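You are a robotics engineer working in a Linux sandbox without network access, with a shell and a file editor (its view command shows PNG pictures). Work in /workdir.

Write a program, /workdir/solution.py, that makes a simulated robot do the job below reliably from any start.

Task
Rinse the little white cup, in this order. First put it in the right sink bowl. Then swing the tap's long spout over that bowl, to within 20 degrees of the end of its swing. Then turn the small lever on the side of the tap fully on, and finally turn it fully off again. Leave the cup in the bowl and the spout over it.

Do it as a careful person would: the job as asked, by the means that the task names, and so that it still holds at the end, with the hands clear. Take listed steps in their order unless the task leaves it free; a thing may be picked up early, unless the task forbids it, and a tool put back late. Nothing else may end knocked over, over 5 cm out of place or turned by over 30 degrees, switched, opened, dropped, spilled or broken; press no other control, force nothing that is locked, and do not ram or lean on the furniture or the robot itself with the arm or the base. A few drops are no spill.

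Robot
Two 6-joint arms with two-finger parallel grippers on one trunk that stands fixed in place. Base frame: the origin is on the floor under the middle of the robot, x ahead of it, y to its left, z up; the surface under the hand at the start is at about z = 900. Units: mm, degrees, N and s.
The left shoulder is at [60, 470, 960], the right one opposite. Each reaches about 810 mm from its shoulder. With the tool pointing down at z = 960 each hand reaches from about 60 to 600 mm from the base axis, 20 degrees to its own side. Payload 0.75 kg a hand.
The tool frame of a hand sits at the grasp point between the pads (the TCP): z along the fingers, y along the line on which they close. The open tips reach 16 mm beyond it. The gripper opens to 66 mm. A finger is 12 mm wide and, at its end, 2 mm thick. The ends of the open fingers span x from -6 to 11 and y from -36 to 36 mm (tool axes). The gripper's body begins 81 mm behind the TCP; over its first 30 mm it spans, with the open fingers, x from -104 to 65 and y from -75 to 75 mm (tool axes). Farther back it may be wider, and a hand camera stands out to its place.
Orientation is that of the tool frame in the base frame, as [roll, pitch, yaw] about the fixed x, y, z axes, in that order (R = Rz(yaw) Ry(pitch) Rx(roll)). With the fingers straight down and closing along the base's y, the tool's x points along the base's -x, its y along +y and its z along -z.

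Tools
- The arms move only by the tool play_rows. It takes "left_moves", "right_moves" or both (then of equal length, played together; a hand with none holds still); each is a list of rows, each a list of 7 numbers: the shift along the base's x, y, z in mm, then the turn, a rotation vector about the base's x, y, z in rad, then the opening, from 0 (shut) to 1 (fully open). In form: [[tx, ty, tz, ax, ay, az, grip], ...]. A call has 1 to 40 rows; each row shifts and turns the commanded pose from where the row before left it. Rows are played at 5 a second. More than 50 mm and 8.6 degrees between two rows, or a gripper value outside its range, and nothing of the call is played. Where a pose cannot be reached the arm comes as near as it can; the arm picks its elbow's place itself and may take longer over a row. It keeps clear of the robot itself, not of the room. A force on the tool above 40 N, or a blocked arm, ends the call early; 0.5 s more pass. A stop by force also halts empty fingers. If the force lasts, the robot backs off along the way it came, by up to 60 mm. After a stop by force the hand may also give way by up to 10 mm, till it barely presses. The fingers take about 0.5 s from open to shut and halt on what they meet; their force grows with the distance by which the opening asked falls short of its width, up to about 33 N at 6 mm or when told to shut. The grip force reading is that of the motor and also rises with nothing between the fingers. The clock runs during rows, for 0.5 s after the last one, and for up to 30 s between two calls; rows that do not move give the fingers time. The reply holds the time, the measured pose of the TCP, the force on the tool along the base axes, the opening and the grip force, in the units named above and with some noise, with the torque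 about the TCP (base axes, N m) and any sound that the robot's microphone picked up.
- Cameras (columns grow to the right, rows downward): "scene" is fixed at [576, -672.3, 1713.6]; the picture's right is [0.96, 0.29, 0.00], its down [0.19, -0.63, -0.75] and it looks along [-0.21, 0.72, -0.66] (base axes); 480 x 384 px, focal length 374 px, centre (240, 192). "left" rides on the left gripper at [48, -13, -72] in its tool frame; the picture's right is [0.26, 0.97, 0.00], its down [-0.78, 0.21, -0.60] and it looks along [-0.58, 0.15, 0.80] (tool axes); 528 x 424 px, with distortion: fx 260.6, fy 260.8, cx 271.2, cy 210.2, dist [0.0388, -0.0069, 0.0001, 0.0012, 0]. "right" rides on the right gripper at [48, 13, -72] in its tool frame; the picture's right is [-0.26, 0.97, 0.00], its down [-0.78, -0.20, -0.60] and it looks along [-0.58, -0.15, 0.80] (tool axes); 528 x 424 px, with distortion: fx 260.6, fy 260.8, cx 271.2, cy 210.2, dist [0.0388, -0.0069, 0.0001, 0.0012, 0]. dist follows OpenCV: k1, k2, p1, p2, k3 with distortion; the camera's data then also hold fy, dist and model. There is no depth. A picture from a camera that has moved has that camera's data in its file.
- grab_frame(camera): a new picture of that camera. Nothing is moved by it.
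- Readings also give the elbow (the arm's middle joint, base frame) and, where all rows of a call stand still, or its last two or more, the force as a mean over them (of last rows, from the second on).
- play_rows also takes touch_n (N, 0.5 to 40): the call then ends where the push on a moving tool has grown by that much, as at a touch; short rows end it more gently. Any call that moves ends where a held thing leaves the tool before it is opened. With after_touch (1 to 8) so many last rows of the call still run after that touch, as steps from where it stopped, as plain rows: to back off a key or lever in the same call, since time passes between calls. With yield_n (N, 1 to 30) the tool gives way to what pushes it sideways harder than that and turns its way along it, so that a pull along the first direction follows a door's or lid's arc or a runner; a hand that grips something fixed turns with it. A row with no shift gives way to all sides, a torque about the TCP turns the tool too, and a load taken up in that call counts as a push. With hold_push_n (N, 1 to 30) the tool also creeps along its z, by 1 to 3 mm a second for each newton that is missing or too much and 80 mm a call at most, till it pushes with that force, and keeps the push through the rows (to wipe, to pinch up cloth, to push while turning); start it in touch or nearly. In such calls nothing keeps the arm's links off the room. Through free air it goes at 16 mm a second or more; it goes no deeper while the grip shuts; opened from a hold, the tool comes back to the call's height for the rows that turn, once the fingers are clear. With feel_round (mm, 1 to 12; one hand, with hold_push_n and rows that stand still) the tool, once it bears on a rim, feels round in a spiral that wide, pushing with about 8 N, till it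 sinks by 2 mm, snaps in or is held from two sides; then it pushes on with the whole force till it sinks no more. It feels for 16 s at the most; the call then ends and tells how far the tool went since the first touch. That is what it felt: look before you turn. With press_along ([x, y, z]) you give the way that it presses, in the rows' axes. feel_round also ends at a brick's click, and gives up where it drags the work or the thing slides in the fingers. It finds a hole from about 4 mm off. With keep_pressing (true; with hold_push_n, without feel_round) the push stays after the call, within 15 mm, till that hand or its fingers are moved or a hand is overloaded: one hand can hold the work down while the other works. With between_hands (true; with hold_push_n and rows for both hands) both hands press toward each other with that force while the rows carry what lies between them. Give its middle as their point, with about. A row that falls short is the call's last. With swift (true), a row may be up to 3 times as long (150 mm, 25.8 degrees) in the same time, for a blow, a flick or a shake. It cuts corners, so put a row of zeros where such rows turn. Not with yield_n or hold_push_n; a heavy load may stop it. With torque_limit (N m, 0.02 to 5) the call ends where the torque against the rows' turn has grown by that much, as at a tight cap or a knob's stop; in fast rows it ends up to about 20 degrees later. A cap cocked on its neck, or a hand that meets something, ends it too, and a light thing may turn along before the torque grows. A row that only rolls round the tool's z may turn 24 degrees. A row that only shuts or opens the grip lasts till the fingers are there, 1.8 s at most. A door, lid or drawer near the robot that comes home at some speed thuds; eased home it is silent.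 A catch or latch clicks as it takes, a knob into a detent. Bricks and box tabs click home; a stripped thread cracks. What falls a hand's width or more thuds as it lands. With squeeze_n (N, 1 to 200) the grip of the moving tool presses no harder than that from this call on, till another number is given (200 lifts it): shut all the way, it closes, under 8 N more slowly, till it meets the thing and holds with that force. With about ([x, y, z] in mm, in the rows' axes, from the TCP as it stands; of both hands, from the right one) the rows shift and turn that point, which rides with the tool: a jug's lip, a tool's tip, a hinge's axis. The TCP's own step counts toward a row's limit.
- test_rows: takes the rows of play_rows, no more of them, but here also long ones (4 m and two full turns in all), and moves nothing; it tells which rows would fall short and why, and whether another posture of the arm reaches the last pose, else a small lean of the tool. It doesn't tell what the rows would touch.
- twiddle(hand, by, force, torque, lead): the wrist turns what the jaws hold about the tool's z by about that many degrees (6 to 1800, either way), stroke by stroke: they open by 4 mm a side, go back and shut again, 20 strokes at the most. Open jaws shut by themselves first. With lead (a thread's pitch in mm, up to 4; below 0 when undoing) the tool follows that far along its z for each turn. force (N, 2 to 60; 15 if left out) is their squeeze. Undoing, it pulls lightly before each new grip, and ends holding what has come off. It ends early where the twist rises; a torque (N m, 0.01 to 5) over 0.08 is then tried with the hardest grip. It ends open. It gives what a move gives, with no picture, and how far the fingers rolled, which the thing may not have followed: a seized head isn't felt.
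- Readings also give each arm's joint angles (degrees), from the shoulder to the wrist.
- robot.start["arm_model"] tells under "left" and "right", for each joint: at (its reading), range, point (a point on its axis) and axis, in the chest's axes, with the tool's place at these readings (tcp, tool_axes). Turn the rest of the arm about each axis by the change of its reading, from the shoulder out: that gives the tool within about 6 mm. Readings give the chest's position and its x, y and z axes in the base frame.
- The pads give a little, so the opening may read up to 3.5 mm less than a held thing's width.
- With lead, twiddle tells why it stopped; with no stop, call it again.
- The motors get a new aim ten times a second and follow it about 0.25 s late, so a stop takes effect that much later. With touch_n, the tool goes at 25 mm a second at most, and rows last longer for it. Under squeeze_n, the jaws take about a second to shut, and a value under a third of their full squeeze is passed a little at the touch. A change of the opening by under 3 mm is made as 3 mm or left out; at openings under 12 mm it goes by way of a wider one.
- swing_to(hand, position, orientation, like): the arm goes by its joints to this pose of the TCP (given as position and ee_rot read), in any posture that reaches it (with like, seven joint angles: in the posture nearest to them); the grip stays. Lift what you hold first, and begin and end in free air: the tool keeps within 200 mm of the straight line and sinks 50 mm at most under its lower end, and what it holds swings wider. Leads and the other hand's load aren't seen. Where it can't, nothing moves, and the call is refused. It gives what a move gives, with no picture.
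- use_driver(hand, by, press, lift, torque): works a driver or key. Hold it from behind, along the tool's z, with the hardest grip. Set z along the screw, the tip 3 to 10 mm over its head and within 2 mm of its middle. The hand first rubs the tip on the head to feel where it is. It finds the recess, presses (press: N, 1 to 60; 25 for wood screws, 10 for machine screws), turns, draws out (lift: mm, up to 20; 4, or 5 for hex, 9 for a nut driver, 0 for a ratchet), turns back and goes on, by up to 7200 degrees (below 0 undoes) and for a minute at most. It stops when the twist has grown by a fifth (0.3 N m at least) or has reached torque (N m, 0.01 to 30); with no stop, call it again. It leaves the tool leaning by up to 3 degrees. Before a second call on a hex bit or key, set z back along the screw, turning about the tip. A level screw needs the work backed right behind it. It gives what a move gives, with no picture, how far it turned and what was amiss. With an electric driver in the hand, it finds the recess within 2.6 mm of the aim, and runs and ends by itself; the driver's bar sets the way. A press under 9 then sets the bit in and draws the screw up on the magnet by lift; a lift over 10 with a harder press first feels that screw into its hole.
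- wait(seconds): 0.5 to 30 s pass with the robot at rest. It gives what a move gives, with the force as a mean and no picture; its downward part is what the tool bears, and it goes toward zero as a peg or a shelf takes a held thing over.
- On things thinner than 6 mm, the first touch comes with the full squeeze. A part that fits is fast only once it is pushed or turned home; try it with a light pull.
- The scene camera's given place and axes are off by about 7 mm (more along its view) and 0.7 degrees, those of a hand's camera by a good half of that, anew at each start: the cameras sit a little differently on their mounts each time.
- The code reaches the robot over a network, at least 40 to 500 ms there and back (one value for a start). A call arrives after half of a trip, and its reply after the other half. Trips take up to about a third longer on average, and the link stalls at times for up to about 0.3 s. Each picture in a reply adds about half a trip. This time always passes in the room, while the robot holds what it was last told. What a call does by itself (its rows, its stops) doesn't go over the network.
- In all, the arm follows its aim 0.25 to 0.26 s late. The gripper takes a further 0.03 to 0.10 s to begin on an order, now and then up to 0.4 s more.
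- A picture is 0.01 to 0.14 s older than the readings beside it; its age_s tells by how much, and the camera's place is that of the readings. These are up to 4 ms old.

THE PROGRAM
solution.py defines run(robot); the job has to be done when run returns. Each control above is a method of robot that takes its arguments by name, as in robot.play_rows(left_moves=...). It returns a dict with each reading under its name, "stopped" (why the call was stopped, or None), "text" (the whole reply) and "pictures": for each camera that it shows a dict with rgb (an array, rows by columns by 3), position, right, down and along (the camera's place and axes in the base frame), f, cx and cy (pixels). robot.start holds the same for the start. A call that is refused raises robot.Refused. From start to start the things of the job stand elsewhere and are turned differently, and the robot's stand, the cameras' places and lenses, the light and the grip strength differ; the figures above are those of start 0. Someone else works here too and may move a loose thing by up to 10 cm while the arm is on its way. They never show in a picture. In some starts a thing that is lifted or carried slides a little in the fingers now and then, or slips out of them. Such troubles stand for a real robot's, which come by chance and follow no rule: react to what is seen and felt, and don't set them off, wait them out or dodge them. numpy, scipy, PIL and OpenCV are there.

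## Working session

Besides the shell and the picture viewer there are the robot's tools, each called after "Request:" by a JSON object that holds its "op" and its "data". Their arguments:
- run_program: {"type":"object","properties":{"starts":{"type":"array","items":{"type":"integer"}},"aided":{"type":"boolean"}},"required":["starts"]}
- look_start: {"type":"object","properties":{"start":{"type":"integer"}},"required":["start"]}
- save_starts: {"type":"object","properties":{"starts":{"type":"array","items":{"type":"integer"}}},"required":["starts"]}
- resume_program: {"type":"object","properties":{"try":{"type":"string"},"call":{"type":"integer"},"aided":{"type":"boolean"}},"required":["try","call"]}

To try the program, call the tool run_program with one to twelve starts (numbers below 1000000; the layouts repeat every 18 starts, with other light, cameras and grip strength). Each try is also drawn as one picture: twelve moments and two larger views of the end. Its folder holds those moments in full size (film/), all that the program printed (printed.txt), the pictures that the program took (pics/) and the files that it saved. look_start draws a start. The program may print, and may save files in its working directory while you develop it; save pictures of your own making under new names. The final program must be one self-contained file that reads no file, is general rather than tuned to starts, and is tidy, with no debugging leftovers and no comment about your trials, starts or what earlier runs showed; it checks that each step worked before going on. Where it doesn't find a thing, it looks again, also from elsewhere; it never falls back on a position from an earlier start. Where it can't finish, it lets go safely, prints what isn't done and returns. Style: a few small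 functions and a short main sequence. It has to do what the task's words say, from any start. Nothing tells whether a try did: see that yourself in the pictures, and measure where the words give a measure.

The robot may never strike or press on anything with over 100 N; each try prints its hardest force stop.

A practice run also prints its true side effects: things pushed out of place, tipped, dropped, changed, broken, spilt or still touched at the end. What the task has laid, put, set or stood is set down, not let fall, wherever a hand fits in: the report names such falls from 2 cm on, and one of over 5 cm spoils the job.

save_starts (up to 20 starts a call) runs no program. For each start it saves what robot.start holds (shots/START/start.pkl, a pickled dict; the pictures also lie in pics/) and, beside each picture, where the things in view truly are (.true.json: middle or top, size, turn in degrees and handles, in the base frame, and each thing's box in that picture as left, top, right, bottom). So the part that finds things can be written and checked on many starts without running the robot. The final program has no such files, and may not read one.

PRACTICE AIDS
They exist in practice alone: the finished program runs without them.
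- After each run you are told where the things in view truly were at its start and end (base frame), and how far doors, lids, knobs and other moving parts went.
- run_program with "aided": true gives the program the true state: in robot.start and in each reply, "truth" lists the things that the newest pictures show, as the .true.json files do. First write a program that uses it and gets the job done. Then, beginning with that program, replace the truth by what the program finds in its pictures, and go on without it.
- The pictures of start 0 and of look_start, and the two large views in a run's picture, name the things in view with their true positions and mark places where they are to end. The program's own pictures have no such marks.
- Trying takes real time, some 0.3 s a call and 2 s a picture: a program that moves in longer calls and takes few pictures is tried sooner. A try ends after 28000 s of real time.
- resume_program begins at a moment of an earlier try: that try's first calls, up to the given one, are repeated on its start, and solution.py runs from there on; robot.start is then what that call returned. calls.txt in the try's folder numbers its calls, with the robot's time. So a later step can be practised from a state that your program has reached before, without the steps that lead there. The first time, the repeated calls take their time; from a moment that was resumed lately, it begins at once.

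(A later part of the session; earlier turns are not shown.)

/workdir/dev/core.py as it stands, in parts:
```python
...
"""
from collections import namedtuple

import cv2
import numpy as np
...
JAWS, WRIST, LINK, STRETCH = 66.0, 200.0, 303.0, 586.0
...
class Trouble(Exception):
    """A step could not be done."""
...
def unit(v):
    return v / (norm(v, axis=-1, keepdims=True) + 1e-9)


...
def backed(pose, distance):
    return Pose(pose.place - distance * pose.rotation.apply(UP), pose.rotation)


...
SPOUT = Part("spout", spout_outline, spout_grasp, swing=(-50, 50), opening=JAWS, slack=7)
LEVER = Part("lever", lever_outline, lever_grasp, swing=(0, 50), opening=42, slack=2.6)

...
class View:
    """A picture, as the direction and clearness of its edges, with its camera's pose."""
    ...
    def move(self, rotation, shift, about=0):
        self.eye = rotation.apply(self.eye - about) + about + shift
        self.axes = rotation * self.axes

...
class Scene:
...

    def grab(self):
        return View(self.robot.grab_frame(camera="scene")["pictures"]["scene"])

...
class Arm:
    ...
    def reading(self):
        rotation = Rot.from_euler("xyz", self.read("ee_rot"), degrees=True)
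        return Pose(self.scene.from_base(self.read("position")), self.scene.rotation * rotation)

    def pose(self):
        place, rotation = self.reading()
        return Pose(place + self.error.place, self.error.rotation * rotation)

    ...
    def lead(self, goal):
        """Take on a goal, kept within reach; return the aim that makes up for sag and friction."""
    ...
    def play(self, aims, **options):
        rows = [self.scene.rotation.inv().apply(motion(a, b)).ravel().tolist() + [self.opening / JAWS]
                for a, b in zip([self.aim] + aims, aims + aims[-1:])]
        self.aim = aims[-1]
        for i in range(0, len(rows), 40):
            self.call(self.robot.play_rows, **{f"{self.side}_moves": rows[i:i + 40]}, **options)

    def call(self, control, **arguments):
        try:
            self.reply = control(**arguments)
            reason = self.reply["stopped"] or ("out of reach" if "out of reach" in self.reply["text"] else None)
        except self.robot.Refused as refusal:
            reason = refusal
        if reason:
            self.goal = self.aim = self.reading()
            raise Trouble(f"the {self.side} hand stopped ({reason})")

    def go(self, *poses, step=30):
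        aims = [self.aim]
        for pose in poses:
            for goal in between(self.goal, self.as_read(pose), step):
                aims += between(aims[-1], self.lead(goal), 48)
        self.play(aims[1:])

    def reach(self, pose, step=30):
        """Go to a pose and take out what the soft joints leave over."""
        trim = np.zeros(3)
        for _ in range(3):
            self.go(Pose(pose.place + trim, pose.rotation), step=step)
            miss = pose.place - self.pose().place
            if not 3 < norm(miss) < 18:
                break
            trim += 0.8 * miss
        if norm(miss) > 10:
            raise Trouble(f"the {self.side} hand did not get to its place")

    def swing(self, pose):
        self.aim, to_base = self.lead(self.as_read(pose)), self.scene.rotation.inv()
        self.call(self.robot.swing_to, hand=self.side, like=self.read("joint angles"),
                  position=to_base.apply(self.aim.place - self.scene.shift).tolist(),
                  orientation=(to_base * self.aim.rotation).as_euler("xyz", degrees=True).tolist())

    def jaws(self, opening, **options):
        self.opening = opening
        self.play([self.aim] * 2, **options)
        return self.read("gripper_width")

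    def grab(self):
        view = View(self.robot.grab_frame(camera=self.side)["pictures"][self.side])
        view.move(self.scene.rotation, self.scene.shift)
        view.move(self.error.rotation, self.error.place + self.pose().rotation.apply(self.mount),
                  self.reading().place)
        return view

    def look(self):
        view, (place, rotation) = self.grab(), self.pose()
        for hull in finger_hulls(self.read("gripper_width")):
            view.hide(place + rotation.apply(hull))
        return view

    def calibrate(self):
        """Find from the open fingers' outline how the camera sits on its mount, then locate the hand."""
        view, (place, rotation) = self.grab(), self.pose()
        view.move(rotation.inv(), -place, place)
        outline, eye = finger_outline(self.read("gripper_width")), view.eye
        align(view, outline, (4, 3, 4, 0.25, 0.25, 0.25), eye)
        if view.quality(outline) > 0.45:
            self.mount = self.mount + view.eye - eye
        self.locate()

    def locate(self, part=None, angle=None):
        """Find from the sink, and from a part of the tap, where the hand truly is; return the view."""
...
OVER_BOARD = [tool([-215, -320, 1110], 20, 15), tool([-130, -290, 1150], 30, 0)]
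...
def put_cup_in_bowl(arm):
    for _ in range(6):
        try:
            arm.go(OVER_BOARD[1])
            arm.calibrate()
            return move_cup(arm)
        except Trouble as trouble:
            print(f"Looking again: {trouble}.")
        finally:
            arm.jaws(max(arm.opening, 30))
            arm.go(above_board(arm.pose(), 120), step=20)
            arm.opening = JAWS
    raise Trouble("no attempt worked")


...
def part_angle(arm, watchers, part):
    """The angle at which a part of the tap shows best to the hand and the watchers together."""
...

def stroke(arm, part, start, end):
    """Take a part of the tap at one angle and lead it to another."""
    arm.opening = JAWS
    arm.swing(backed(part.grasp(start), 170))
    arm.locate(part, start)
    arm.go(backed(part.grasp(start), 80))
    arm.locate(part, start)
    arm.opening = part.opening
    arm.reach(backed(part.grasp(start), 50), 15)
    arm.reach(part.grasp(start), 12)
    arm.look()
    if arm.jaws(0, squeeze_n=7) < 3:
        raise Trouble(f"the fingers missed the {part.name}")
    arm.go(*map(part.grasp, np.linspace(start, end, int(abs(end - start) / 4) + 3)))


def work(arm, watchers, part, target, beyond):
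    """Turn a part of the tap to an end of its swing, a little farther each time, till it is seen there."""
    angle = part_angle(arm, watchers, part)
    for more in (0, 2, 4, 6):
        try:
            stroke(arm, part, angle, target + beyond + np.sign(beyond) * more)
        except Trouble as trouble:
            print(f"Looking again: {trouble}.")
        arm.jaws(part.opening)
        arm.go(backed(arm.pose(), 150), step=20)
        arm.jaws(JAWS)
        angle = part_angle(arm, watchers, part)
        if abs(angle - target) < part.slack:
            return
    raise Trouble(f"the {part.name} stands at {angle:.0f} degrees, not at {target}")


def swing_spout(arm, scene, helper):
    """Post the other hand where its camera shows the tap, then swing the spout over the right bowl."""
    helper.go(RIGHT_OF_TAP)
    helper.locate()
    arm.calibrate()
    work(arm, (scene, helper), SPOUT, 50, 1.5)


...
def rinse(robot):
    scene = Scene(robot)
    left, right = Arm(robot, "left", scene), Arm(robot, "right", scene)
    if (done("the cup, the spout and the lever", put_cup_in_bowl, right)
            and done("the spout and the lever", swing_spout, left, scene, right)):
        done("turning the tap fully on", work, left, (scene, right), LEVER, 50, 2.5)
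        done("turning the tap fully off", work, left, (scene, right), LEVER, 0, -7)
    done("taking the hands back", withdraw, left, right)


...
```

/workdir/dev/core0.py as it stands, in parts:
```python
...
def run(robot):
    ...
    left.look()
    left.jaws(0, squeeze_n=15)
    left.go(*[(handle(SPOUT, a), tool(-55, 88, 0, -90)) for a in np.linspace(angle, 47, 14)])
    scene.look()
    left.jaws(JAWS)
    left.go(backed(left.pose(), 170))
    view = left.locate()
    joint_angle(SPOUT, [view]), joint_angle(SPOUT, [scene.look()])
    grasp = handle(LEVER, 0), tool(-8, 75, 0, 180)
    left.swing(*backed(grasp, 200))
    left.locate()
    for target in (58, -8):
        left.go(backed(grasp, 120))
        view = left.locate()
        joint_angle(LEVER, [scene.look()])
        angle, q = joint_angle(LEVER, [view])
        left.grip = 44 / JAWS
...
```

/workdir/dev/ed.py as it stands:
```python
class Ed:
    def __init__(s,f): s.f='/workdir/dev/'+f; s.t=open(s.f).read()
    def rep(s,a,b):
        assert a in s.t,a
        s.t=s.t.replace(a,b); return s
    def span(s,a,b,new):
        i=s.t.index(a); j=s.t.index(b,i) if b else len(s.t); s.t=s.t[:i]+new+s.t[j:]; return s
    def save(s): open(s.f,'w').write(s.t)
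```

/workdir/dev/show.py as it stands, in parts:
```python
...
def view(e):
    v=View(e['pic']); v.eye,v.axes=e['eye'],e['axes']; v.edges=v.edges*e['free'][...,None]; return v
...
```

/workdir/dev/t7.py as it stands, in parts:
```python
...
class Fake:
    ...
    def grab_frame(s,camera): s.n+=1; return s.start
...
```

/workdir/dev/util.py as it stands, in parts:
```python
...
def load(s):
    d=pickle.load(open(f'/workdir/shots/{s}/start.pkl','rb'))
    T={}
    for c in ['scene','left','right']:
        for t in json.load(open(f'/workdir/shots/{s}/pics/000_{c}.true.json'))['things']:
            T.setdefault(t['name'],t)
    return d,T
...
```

```bash
cd /workdir/dev; cat > e2.py <<'E'
from ed import Ed
e=Ed('core.py')
e.rep('from collections import namedtuple\n','from collections import namedtuple\nfrom contextlib import suppress\n')
e.span('    def call(self','    def go(self','''    def call(self, control, **arguments):
        try:
            self.reply = control(**arguments)
            stopped = self.reply["stopped"] or "out of reach" in self.reply["text"]
        except self.robot.Refused:
            stopped = True
        if stopped:
            self.goal, self.drag = self.reading(), np.zeros(3)
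            self.aim = self.lead(self.goal)
            raise Trouble(f"the {self.side} hand was stopped on its way")

''')
e.rep('def go(self, *poses, step=30):','def go(self, *poses, step=30, **options):')
e.rep('self.play(aims[1:])','self.play(aims[1:], **options)')
e.rep('if not 3 < norm(miss) < 18:','if not 3 < norm(miss) < 25:')
e.rep('''        view, (place, rotation) = self.grab(), self.pose()
        view.move(rotation.inv(), -place, place)''','''        self.mount = np.zeros(3)
        view, (place, rotation) = self.grab(), self.pose()
        view.move(rotation.inv(), -place, place)''')
e.rep('self.mount = self.mount + view.eye - eye','self.mount = view.eye - eye')
e.rep('''            arm.go(OVER_BOARD[1])
            arm.calibrate()''','''            arm.swing(OVER_BOARD[1])
            arm.jaws(JAWS)
            arm.calibrate()''')
e.rep('''step=20)
            arm.opening = JAWS
''','''step=20)
''')
e.span('def stroke(','def swing_spout','''def stroke(arm, part, start, end):
    """Take a part of the tap at one angle and lead it to an end of its swing, feeling for the stop."""
    arm.swing(backed(part.grasp(start), 170))
    arm.locate(part, start)
    arm.go(backed(part.grasp(start), 80))
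    arm.locate(part, start)
    arm.opening = part.opening
    arm.reach(backed(part.grasp(start), 50), 15)
    arm.reach(part.grasp(start), 12)
    if arm.jaws(0, squeeze_n=7) < 3:
        raise Trouble(f"the fingers missed the {part.name}")
    near, beyond = np.clip(start, end - 8, end + 8), end + 8 * np.sign(end - start)
    arm.go(*map(part.grasp, np.linspace(start, near, 14)))
    with suppress(Trouble):
        arm.go(*map(part.grasp, np.linspace(near, beyond, 18)), touch_n=8)


def work(arm, watchers, part, end):
    """Turn a part of the tap till it is seen at this end of its swing."""
    for strokes_left in reversed(range(6)):
        angle = part_angle(arm, watchers, part)
        if abs(angle - end) < part.slack:
            return
        if not strokes_left:
            raise Trouble(f"the {part.name} stands at {angle:.0f} degrees, not at {end}")
        try:
            stroke(arm, part, angle, end)
        except Trouble as trouble:
            print(f"Looking again: {trouble}.")
        arm.jaws(part.opening)
        arm.go(backed(arm.pose(), 150), step=20)
        arm.jaws(JAWS)


''')
e.rep('SPOUT, 50, 1.5','SPOUT, 50').rep('LEVER, 50, 2.5','LEVER, 50').rep('LEVER, 0, -7','LEVER, 0')
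e.save()
E
python e2.py; cat core.py wrap.py > ../solution.py; python -c "import core"
```

```text
(no output)
```

Request:
{"op": "run_program", "data": {"starts": [1,11,13], "aided": true}}

```text
start 1: the program ran to its end; ended at 166 s after 102 calls; force stops 0; side effects: none; picture: runs/011_start1/film.png
truly, at the start (base frame, mm): kahawa cup middle [372.0, -159.0, 927.0], turned -75.0 degrees; sink right top [540.0, 55.0, 754.0], turned -90.0 degrees; sink swivel spout middle [680.0, 241.0, 1136.0], turned to -10.0 degrees (shut -50.0, open 50.0); sink tap lever middle [745.0, 181.0, 969.0], turned to 0.0 degrees (shut 0.0, open 50.0); microwave door middle [429.0, -595.0, 1021.0], turned to 0.0 degrees (shut 0.0, open 100.0); microwave power middle [281.0, -721.0, 1040.0], turned to 100.0 degrees (shut 0.0, open 100.0); tea glass middle [390.0, -312.0, 943.0], turned -90.0 degrees; microwave timer middle [281.0, -721.0, 965.0], turned to 0.0 degrees (shut 0.0, open 180.0); microwave middle [507.0, -723.0, 1017.0], turned -134.0 degrees; sandwich maker plug middle [290.0, 783.0, 921.0], turned 142.0 degrees; white plate middle [738.0, -375.0, 1168.0], turned 0.0 degrees
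truly, at the end (base frame, mm): kahawa cup middle [560.0, 12.0, 778.0], turned -27.0 degrees; sink right top [540.0, 55.0, 754.0], turned -90.0 degrees; sink swivel spout middle [703.0, 180.0, 1136.0], turned to 49.8 degrees (shut -50.0, open 50.0); sink tap lever middle [745.0, 181.0, 969.0], turned to -0.0 degrees (shut 0.0, open 50.0); tea glass middle [390.0, -312.0, 943.0], turned -90.0 degrees; white plate middle [738.0, -239.0, 1168.0], turned 0.0 degrees; white plate middle [738.0, -273.0, 1168.0], turned 0.0 degrees; white plate middle [738.0, -307.0, 1168.0], turned 0.0 degrees; dish rack middle [736.0, -290.0, 1054.0], turned -90.0 degrees; white plate middle [738.0, -341.0, 1168.0], turned 0.0 degrees; white plate middle [738.0, -375.0, 1168.0], turned 0.0 degrees; microwave door middle [429.0, -595.0, 1021.0], turned to 0.0 degrees (shut 0.0, open 100.0)
truly, parts that move: sink swivel spout turns from -50 (shut) to 50 (open) degrees: -10 at the start, -10 to 49.9 on the way, 49.8 at the end; sink tap lever turns from 0 (shut) to 50 (open) degrees: 0 at the start, 0 to 50 on the way, -0 at the end; microwave door turns from 0 (shut) to 100 (open) degrees: 0 at the start, 0 to 0 on the way, 0 at the end; microwave power turns from 0 (shut) to 100 (open) degrees: 100 at the start, 100 to 100 on the way, 100 at the end; microwave timer turns from 0 (shut) to 180 (open) degrees: 0 at the start, 0 to 0 on the way, 0 at the end; right sink cupboard door turns from 0 (shut) to 95 (open) degrees: 0 at the start, 0 to 0 on the way, 0 at the end

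start 11: the program ran to its end; ended at 160 s after 95 calls; force stops 0; side effects: none; picture: runs/011_start11/film.png
truly, at the start (base frame, mm): kahawa cup middle [342.0, -172.0, 927.0], turned -44.0 degrees; sink right top [490.0, 55.0, 754.0], turned -90.0 degrees; sink swivel spout middle [630.0, 241.0, 1136.0], turned to -10.0 degrees (shut -50.0, open 50.0); sink tap lever middle [695.0, 181.0, 969.0], turned to 0.0 degrees (shut 0.0, open 50.0); microwave door middle [379.0, -595.0, 1021.0], turned to 0.0 degrees (shut 0.0, open 100.0); tea glass middle [340.0, -376.0, 943.0], turned -90.0 degrees; microwave power middle [231.0, -721.0, 1040.0], turned to 100.0 degrees (shut 0.0, open 100.0); microwave timer middle [231.0, -721.0, 965.0], turned to 0.0 degrees (shut 0.0, open 180.0); microwave middle [457.0, -723.0, 1017.0], turned -134.0 degrees; sandwich maker plug middle [240.0, 783.0, 921.0], turned 142.0 degrees; white plate middle [688.0, -375.0, 1168.0], turned 0.0 degrees; white plate middle [688.0, -341.0, 1168.0], turned 0.0 degrees; white plate middle [688.0, -307.0, 1168.0], turned 0.0 degrees; white plate middle [688.0, -273.0, 1168.0], turned 0.0 degrees; dish rack middle [686.0, -290.0, 1054.0], turned -90.0 degrees; vacuum flask middle [543.0, 806.0, 1011.0], turned -30.0 degrees
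truly, at the end (base frame, mm): kahawa cup middle [516.0, 15.0, 778.0], turned 10.0 degrees; sink right top [490.0, 55.0, 754.0], turned -90.0 degrees; sink swivel spout middle [653.0, 180.0, 1136.0], turned to 50.0 degrees (shut -50.0, open 50.0); sink tap lever middle [695.0, 181.0, 969.0], turned to -0.0 degrees (shut 0.0, open 50.0); tea glass middle [340.0, -376.0, 943.0], turned -90.0 degrees; white plate middle [688.0, -239.0, 1168.0], turned 0.0 degrees; white plate middle [688.0, -273.0, 1168.0], turned 0.0 degrees; white plate middle [688.0, -307.0, 1168.0], turned 0.0 degrees; dish rack middle [686.0, -290.0, 1054.0], turned -90.0 degrees; white plate middle [688.0, -341.0, 1168.0], turned 0.0 degrees; white plate middle [688.0, -375.0, 1168.0], turned 0.0 degrees; microwave door middle [379.0, -595.0, 1021.0], turned to 0.0 degrees (shut 0.0, open 100.0)
truly, parts that move: sink swivel spout turns from -50 (shut) to 50 (open) degrees: -10 at the start, -10 to 50 on the way, 50 at the end; sink tap lever turns from 0 (shut) to 50 (open) degrees: 0 at the start, 0 to 49.7 on the way, -0 at the end; microwave door turns from 0 (shut) to 100 (open) degrees: 0 at the start, 0 to 0 on the way, 0 at the end; microwave power turns from 0 (shut) to 100 (open) degrees: 100 at the start, 100 to 100 on the way, 100 at the end; microwave timer turns from 0 (shut) to 180 (open) degrees: 0 at the start, 0 to 0 on the way, 0 at the end

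start 13: the program ran to its end; ended at 322 s after 175 calls; force stops 0; side effects: none; picture: runs/011_start13/film.png
truly, at the start (base frame, mm): kahawa cup middle [488.0, -137.0, 927.0], turned -125.0 degrees; sink right top [540.0, 105.0, 754.0], turned -90.0 degrees; sink swivel spout middle [680.0, 291.0, 1136.0], turned to -10.0 degrees (shut -50.0, open 50.0); sink tap lever middle [745.0, 231.0, 969.0], turned to 0.0 degrees (shut 0.0, open 50.0); microwave door middle [429.0, -545.0, 1021.0], turned to 0.0 degrees (shut 0.0, open 100.0); microwave power middle [281.0, -671.0, 1040.0], turned to 100.0 degrees (shut 0.0, open 100.0); microwave timer middle [281.0, -671.0, 965.0], turned to 0.0 degrees (shut 0.0, open 180.0); microwave middle [507.0, -673.0, 1017.0], turned -134.0 degrees; tea glass middle [577.0, -230.0, 943.0], turned -90.0 degrees; sandwich maker plug middle [290.0, 833.0, 921.0], turned 142.0 degrees
truly, at the end (base frame, mm): kahawa cup middle [549.0, 56.0, 778.0], turned -70.0 degrees; sink right top [540.0, 105.0, 754.0], turned -90.0 degrees; sink swivel spout middle [703.0, 230.0, 1136.0], turned to 49.9 degrees (shut -50.0, open 50.0); sink tap lever middle [745.0, 231.0, 969.0], turned to 0.0 degrees (shut 0.0, open 50.0); tea glass middle [577.0, -230.0, 943.0], turned -90.0 degrees; white plate middle [738.0, -189.0, 1168.0], turned 0.0 degrees; white plate middle [738.0, -223.0, 1168.0], turned 0.0 degrees; white plate middle [738.0, -257.0, 1168.0], turned 0.0 degrees; dish rack middle [736.0, -240.0, 1054.0], turned -90.0 degrees; white plate middle [738.0, -291.0, 1168.0], turned 0.0 degrees; white plate middle [738.0, -325.0, 1168.0], turned 0.0 degrees; microwave door middle [429.0, -545.0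, 1021.0], turned to 0.0 degrees (shut 0.0, open 100.0)
truly, parts that move: sink swivel spout turns from -50 (shut) to 50 (open) degrees: -10 at the start, -10 to 49.9 on the way, 49.9 at the end; sink tap lever turns from 0 (shut) to 50 (open) degrees: 0 at the start, 0 to 45.3 on the way, 0 at the end; microwave door turns from 0 (shut) to 100 (open) degrees: 0 at the start, 0 to 0 on the way, 0 at the end; microwave power turns from 0 (shut) to 100 (open) degrees: 100 at the start, 100 to 100 on the way, 100 at the end; microwave timer turns from 0 (shut) to 180 (open) degrees: 0 at the start, 0 to 0 on the way, 0 at the end
```

```bash
cd /workdir; dev/q 11 | cut -c1-190; W=330 dev/p 11 13 | grep -B3 'stopped in' | sed -n 6,20p
```

```text
== 011_start1 r[-5.2 2.7 0.9] l[-2.9 1.8 5.4] pitch 35
 loc 39 55 52 63 67 60 62 63 67 65 58 55 66 64 54 50 69 | cup 57 65 59 57 61 67 57 48
  S-9.5 (62 49 48) S50.0 (21 53 43) L0.5 (45 43 44) L50.0 (44 54 08) L50.0 (49 54 07) L0.5 (45 43 42)
    #47 l t78 [ 111 60 1177] e[0 0 0] s569 F24 w19 J[79 36 11] stopped in row 12 (left hand): the force on the tool changed by as much as was asked; the commanded pose now li
    #70 l t112 [ 153 129 1011] e[0 0 0] s531 F1 w8 J[ 97 -21 89] stopped in row 5 (left hand): the force on the tool changed by as much as was asked; the commanded pose now l
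    #93 l t150 [ 202 123 1030] e[0 0 0] s563 F11 w8 J[ 78 -19 106] stopped in row 10 (left hand): the force on the tool changed by as much as was asked; the commanded pose no
== 011_start11 r[-6.3 -1.2 3.8] l[-4. 7.5 0.9] pitch 30
 loc 49 58 54 61 68 70 66 66 70 69 58 53 67 69 57 50 69 | cup 56 65 58 57 61 67 62 47
  S-10.0 (43 53 60) S49.5 (61 52 28) L0.0 (31 45 00) L50.0 (38 51 17) L50.0 (40 51 18) L0.0 (34 45 00)
    #46 l t78 [ 113 54 1177] e[0 0 0] s525 F11 w18 J[94 31 -6] stopped in row 14 (left hand): the force on the tool changed by as much as was asked; the commanded pose now li
    #66 l t110 [ 151 129 1014] e[0 0 0] s482 F3 w8 J[ 81 -26 109] stopped in row 8 (left hand): the force on the tool changed by as much as was asked; the commanded pose now 
    #86 l t143 [ 196 125 1029] e[0 0 0] s511 F6 w9 J[ 66 -26 122] stopped in row 5 (left hand): the force on the tool changed by as much as was asked; the commanded pose now 
== 011_start13 r[-0.8 -0.4 5. ] r[-1.2 1.1 6.4] l[-7.2 -1.8 6.5] pitch 40 pitch 40
 loc 45 55 53 43 57 53 60 67 59 63 65 61 61 58 55 58 56 53 61 55 52 60 54 52 60 56 51 60 60 56 51 61 | cup 47 62 n18 57 61 55 57 50 64 52 46
  S-10.0 (47 55 57) S50.0 (43 37 35) L0.5 (44 34 32) L44.5 (45 49 13) L44.5 (49 52 14) L45.0 (45 53 13) L45.0 (43 52 14) L45.5 (45 52 13) L45.5 (44 53 14) L0.5 (47 32 31)
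    Looking again: the cup was no longer where it had been seen.
    #62 l t108 [ 114 59 1174] e[0 0 0] s549 F24 w18 J[87 38 -2] stopped in row 14 (left hand): the force on the tool changed by as much as was asked; the commanded pose now l
    #82 l t141 [ 153 129 1016] e[0 0 0] s508 F4 w8 J[ 90 -22 91] stopped in row 4 (left hand): the force on the tool changed by as much as was asked; the commanded pose now l
    #98 l t172 [ 151 125 1013] e[0 0 0] s502 F9 w9 J[ 85 -17 97] stopped in row 3 (left hand): the force on the tool changed by as much as was asked; the commanded pose now l
    #114 l t204 [ 150 125 1012] e[0 0 0] s502 F1 w10 J[ 86 -17 96] stopped in row 3 (left hand): the force on the tool changed by as much as was asked; the commanded pose now
    #130 l t235 [ 150 125 1011] e[0 0 0] s503 F10 w9 J[ 87 -17 96] stopped in row 3 (left hand): the force on the tool changed by as much as was asked; the commanded pose now
    #146 l t266 [ 150 125 1011] e[0 0 0] s503 F5 w9 J[ 87 -17 94] stopped in row 3 (left hand): the force on the tool changed by as much as was asked; the commanded pose now 
    Not done: turning the tap fully on; the lever stands at 46 degrees, not at 50.
    #166 l t303 [ 215 120 1032] e[0 0 0] s546 F12 w5 J[ 53 -17 126] stopped in row 19 (left hand): the force on the tool changed by as much as was asked; the commanded pose n
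 #79 l t132 [204 126 1034] e[0 1 -2] s541 F21 w42 J[68 -20 109] 
 #80 l t135 [206 128 1033] e[2 3 -3] s542 F16 w8 J[69 -20 110] T:lv-0.0
 #81 l t139 [153 129 1016] e[1 4 1] s508 F8 w8 J[89 -22 92] T:lv44.4
 #82 l t141 [153 129 1016] e[0 0 0] s508 F4 w8 J[90 -22 91] stopped in row 4 (left hand): the force on the tool changed by as much as was asked; the commanded pose now lies on the row's line, as far along as the tool got T:lv44.9
--
 #95 l t163 [150 125 1012] e[-1 0 -1] s501 F18 w42 J[85 -18 97] 
 #96 l t166 [151 125 1012] e[0 0 -1] s502 F12 w9 J[86 -17 96] 
 #97 l t170 [151 125 1013] e[1 0 -1] s503 F12 w9 J[86 -17 97] T:lv44.6
 #98 l t172 [151 125 1013] e[0 0 0] s502 F9 w9 J[85 -17 97] stopped in row 3 (left hand): the force on the tool changed by as much as was asked; the commanded pose now lies on the row's line, as far along as the tool got T:lv44.5
--
 #111 l t194 [150 125 1013] e[0 0 -1] s501 F17 w42 J[83 -17 98] 
 #112 l t198 [150 125 1012] e[0 0 -2] s502 F13 w10 J[85 -17 97] T:lv44.6
 #113 l t202 [151 125 1012] e[0 0 -2] s502 F11 w10 J[85 -17 97] T:lv44.3
 #114 l t204 [150 125 1012] e[0 0 0] s502 F1 w10 J[86 -17 96] stopped in row 3 (left hand): the force on the tool changed by as much as was asked; the commanded pose now lies on the row's line, as far along as the tool got T:lv44.8
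--
```

```bash
cd /workdir/dev; cat > e3.py <<'E'
from ed import Ed
e=Ed('core.py')
e.rep('from contextlib import suppress\n','')
e.rep('def go(self, *poses, step=30, **options):','def go(self, *poses, step=30):')
e.rep('self.play(aims[1:], **options)','self.play(aims[1:])')
e.span('    near, beyond = np.clip','def work(','''    near = np.clip(start, end - 5, end + 5)
    arm.go(*map(part.grasp, np.linspace(start, near, 14)))
    arm.press(unit(part.grasp(end).place - part.grasp(near).place))


''')
e.rep('lead it to an end of its swing, feeling for the stop.','lead it to an end of its swing, then ease it onto the stop.')
e.rep('''    def grab(self):
        view = View(self.robot.grab_frame(camera=self.side)''','''    def press(self, direction):
        self.play([self.aim] * 9, hold_push_n=8, press_along=self.scene.rotation.inv().apply(direction).tolist())

    def grab(self):
        view = View(self.robot.grab_frame(camera=self.side)''')
e.save()
E
python e3.py; cat > taponly.py <<'E'

def put_cup_in_bowl(arm):
    arm.swing(OVER_BOARD[1]); arm.calibrate()
E
cat core.py wrap.py taponly.py > ../solution.py; python -c "import core"
```

```text
(no output)
```

Request:
{"op": "run_program", "data": {"starts": [13,1], "aided": true}}

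```text
start 13: the program ran to its end; ended at 151 s after 87 calls; force stops 1, the hardest at 40 N; side effects: none; picture: runs/012_start13/film.png
truly, at the start (base frame, mm): kahawa cup middle [488.0, -137.0, 927.0], turned -125.0 degrees; sink right top [540.0, 105.0, 754.0], turned -90.0 degrees; sink swivel spout middle [680.0, 291.0, 1136.0], turned to -10.0 degrees (shut -50.0, open 50.0); sink tap lever middle [745.0, 231.0, 969.0], turned to 0.0 degrees (shut 0.0, open 50.0); microwave door middle [429.0, -545.0, 1021.0], turned to 0.0 degrees (shut 0.0, open 100.0); microwave power middle [281.0, -671.0, 1040.0], turned to 100.0 degrees (shut 0.0, open 100.0); microwave timer middle [281.0, -671.0, 965.0], turned to 0.0 degrees (shut 0.0, open 180.0); microwave middle [507.0, -673.0, 1017.0], turned -134.0 degrees; tea glass middle [577.0, -230.0, 943.0], turned -90.0 degrees; sandwich maker plug middle [290.0, 833.0, 921.0], turned 142.0 degrees
truly, at the end (base frame, mm): kahawa cup middle [488.0, -137.0, 927.0], turned -125.0 degrees; sink right top [540.0, 105.0, 754.0], turned -90.0 degrees; sink swivel spout middle [703.0, 230.0, 1136.0], turned to 50.0 degrees (shut -50.0, open 50.0); sink tap lever middle [745.0, 231.0, 969.0], turned to -0.0 degrees (shut 0.0, open 50.0); tea glass middle [577.0, -230.0, 943.0], turned -90.0 degrees; white plate middle [738.0, -189.0, 1168.0], turned 0.0 degrees; white plate middle [738.0, -223.0, 1168.0], turned 0.0 degrees; white plate middle [738.0, -257.0, 1168.0], turned 0.0 degrees; white plate middle [738.0, -291.0, 1168.0], turned 0.0 degrees; dish rack middle [736.0, -240.0, 1054.0], turned -90.0 degrees; white plate middle [738.0, -325.0, 1168.0], turned 0.0 degrees; microwave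 door middle [429.0, -545.0, 1021.0], turned to 0.0 degrees (shut 0.0, open 100.0)
truly, parts that move: sink swivel spout turns from -50 (shut) to 50 (open) degrees: -10 at the start, -10 to 50 on the way, 50 at the end; sink tap lever turns from 0 (shut) to 50 (open) degrees: 0 at the start, 0 to 50 on the way, -0 at the end; microwave door turns from 0 (shut) to 100 (open) degrees: 0 at the start, 0 to 0 on the way, 0 at the end; microwave power turns from 0 (shut) to 100 (open) degrees: 100 at the start, 100 to 100 on the way, 100 at the end; microwave timer turns from 0 (shut) to 180 (open) degrees: 0 at the start, 0 to 0 on the way, 0 at the end

start 1: the program ran to its end; ended at 122 s after 73 calls; force stops 1, the hardest at 40 N; side effects: none; picture: runs/012_start1/film.png
truly, at the start (base frame, mm): kahawa cup middle [372.0, -159.0, 927.0], turned -75.0 degrees; sink right top [540.0, 55.0, 754.0], turned -90.0 degrees; sink swivel spout middle [680.0, 241.0, 1136.0], turned to -10.0 degrees (shut -50.0, open 50.0); sink tap lever middle [745.0, 181.0, 969.0], turned to 0.0 degrees (shut 0.0, open 50.0); microwave door middle [429.0, -595.0, 1021.0], turned to 0.0 degrees (shut 0.0, open 100.0); microwave power middle [281.0, -721.0, 1040.0], turned to 100.0 degrees (shut 0.0, open 100.0); tea glass middle [390.0, -312.0, 943.0], turned -90.0 degrees; microwave timer middle [281.0, -721.0, 965.0], turned to 0.0 degrees (shut 0.0, open 180.0); microwave middle [507.0, -723.0, 1017.0], turned -134.0 degrees; sandwich maker plug middle [290.0, 783.0, 921.0], turned 142.0 degrees; white plate middle [738.0, -375.0, 1168.0], turned 0.0 degrees
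truly, at the end (base frame, mm): kahawa cup middle [372.0, -159.0, 927.0], turned -75.0 degrees; sink right top [540.0, 55.0, 754.0], turned -90.0 degrees; sink swivel spout middle [703.0, 180.0, 1136.0], turned to 50.0 degrees (shut -50.0, open 50.0); sink tap lever middle [745.0, 181.0, 969.0], turned to 0.0 degrees (shut 0.0, open 50.0); tea glass middle [390.0, -312.0, 943.0], turned -90.0 degrees; white plate middle [738.0, -239.0, 1168.0], turned 0.0 degrees; white plate middle [738.0, -273.0, 1168.0], turned 0.0 degrees; white plate middle [738.0, -307.0, 1168.0], turned 0.0 degrees; white plate middle [738.0, -341.0, 1168.0], turned 0.0 degrees; dish rack middle [736.0, -290.0, 1054.0], turned -90.0 degrees; white plate middle [738.0, -375.0, 1168.0], turned 0.0 degrees; microwave door middle [429.0, -595.0, 1021.0], turned to 0.0 degrees (shut 0.0, open 100.0)
truly, parts that move: sink swivel spout turns from -50 (shut) to 50 (open) degrees: -10 at the start, -10 to 50 on the way, 50 at the end; sink tap lever turns from 0 (shut) to 50 (open) degrees: 0 at the start, 0 to 50 on the way, 0 at the end; microwave door turns from 0 (shut) to 100 (open) degrees: 0 at the start, 0 to 0 on the way, 0 at the end; microwave power turns from 0 (shut) to 100 (open) degrees: 100 at the start, 100 to 100 on the way, 100 at the end; microwave timer turns from 0 (shut) to 180 (open) degrees: 0 at the start, 0 to 0 on the way, 0 at the end
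```

```bash
cd /workdir; dev/q 12 | cut -c1-190; W=250 dev/p 12 | grep -A1 -E ' l t.*T:(lv|sp)'; python - <<'E'
import pickle,glob
M=pickle.load(open(glob.glob('/workdir/runs/012_start13/moves.pkl')[0],'rb'))
for m in M:
    if 'push' in m['text'] or 'crept' in m['text']: print(m['n'],m['F'],m['text'].split('\n')[0][:300])
E
```

```text
== 012_start1 r[-4.9 2.4 1. ] l[-2.4 1.1 5.5]
 loc 42 62 67 60 61 63 66 67 57 55 66 64 53 53 68 | cup
  S-10.0 (63 48 64) S50.0 (76 53 44) L0.0 (49 41 51) L50.0 (46 53 15) L50.0 (46 54 16) L0.0 (37 38 52)
    #43 l t71 [ 151 127 1013] e[0 0 0] s527 F4 w8 J[ 91 -20 95] stopped in row 10 (left hand): the force on the tool passed its limit at 40 N (the readings are from after the
    Looking again: the left hand was stopped on its way.
== 012_start13 r[-2.6 -3.1 13.7] l[-7.1 -2.1 6. ]
 loc 42 63 64 59 64 66 62 73 70 63 64 58 53 60 61 56 53 60 | cup
  S-10.0 (54 55 66) S42.5 (37 36 52) S50.0 (75 30 44) L1.0 (46 34 42) L50.0 (41 51 05) L50.0 (41 49 07) L1.0 (41 33 44)
    #22 l t38 [ 98 71 1173] e[0 0 0] s533 F4 w18 J[91 39 -7] stopped in row 15 (left hand): the held thing left the tool; the commanded pose is now the measured one T:sp42.3
    Looking again: the left hand was stopped on its way.
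    #58 l t99 [ 148 126 1014] e[0 0 0] s498 F8 w9 J[ 77 -19 104] stopped in row 4 (left hand): the force on the tool passed its limit at 40 N (the readings are from after the
    Looking again: the left hand was stopped on its way.
 #22 l t36 [98 71 1176] e[-1 2 0] s553 F24 w19 J[83 36 6] T:sp43.7
 #23 l t39 [111 59 1176] e[12 -10 0] s567 F26 w19 J[79 36 11] T:sp50.0
 #24 l t41 [111 59 1176] e[12 -10 0] s567 F6 w66 J[79 36 11] 
--
 #41 l t64 [206 125 1032] e[1 0 -4] s563 F8 w7 J[74 -19 108] T:lv-0.0
 #42 l t68 [152 127 1013] e[2 2 -1] s528 F31 w8 J[93 -20 93] T:lv50.0
 #43 l t71 [151 127 1013] e[0 0 0] s527 F4 w8 J[91 -20 95] stopped in row 10 (left hand): the force on the tool passed its limit at 40 N (the readings are from after the stop); the commanded pose is now the measured one 
--
 #62 l t98 [146 125 1007] e[1 0 -1] s529 F13 w10 J[101 -20 86] T:lv49.8
 #63 l t102 [198 123 1028] e[0 -2 -8] s561 F22 w9 J[83 -18 101] T:lv-0.0
 #64 l t105 [214 121 1032] e[16 -4 -4] s576 F24 w5 J[93 -17 90] 
 #65 l t107 [212 117 1032] e[14 -8 -4] s576 F5 w41 J[94 -17 89] T:lv0.0
 #66 l t110 [83 137 1053] e[17 -2 -4] s464 F20 w42 J[59 -27 129] 
--
 #22 l t38 [98 71 1173] e[0 0 0] s533 F4 w18 J[91 39 -7] stopped in row 15 (left hand): the held thing left the tool; the commanded pose is now the measured one T:sp42.3
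Looking again: the left hand was stopped on its way.
--
 #37 l t65 [98 69 1174] e[-1 0 -2] s530 F21 w19 J[90 37 -8] T:sp44.1
 #38 l t68 [112 57 1174] e[13 -12 -2] s545 F25 w19 J[87 36 -3] T:sp50.0
 #39 l t69 [113 55 1173] e[14 -14 -3] s546 F22 w66 J[87 36 -3] 
--
 #57 l t98 [151 126 1014] e[1 1 0] s500 F20 w8 J[81 -18 101] T:lv49.5
 #58 l t99 [148 126 1014] e[0 0 0] s498 F8 w9 J[77 -19 104] stopped in row 4 (left hand): the force on the tool passed its limit at 40 N (the readings are from after the stop); the commanded pose is now the measured one T:lv50.0
Looking again: the left hand was stopped on its way.
 #59 l t101 [149 126 1014] e[0 0 0] s498 F7 w42 J[77 -19 104] T:lv49.9
 #60 l t104 [9 146 1057] e[1 0 -5] s386 F17 w42 J[73 -26 113] 
--
 #76 l t127 [145 124 1006] e[0 -1 -2] s499 F8 w10 J[90 -16 92] T:lv50.0
 #77 l t131 [197 123 1030] e[-1 -2 -5] s533 F20 w9 J[62 -16 117] T:lv0.1
 #78 l t134 [201 123 1030] e[3 -2 -6] s537 F28 w9 J[65 -15 115] T:lv-0.0
 #79 l t136 [203 124 1032] e[5 -1 -4] s538 F12 w42 J[66 -15 113] 
```

```bash
cd /workdir/dev; cat > e4.py <<'E'
from ed import Ed
e=Ed('core.py')
e.span('    near = np.clip','def swing_spout','''    arm.go(*map(part.grasp, np.linspace(start, end, 16)))


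def work(arm, watchers, part, end, beyond):
    """Turn a part of the tap till it is seen at this end of its swing. The hand goes so many degrees
    beyond that end in the first stroke, and a little farther in each further one."""
    angle = part_angle(arm, watchers, part)
    for more in (0, 3, 5, 7, 9):
        if abs(angle - end) <= part.slack:
            return
        try:
            stroke(arm, part, angle, end + np.sign(end - angle) * (beyond + more))
        except Trouble as trouble:
            print(f"Looking again: {trouble}.")
        arm.jaws(part.opening)
        arm.go(backed(arm.pose(), 150), step=20)
        arm.jaws(JAWS)
        angle = part_angle(arm, watchers, part)
    if abs(angle - end) > part.slack:
        raise Trouble(f"the {part.name} stands at {angle:.0f} degrees, not at {end}")


''')
e.rep('lead it to an end of its swing, then ease it onto the stop.','lead it to another.')
e.span('    def press(self','    def grab(self):\n        view','')
e.rep('SPOUT, 50)','SPOUT, 50, -1)').rep('LEVER, 50)','LEVER, 50, -2.5)').rep('LEVER, 0)','LEVER, 0, 2)').rep('slack=2.6','slack=1.5').rep('slack=7','slack=8')
e.save()
E
python e4.py; cat core.py wrap.py > ../solution.py; python -c "import core"
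```

```text
(no output)
```

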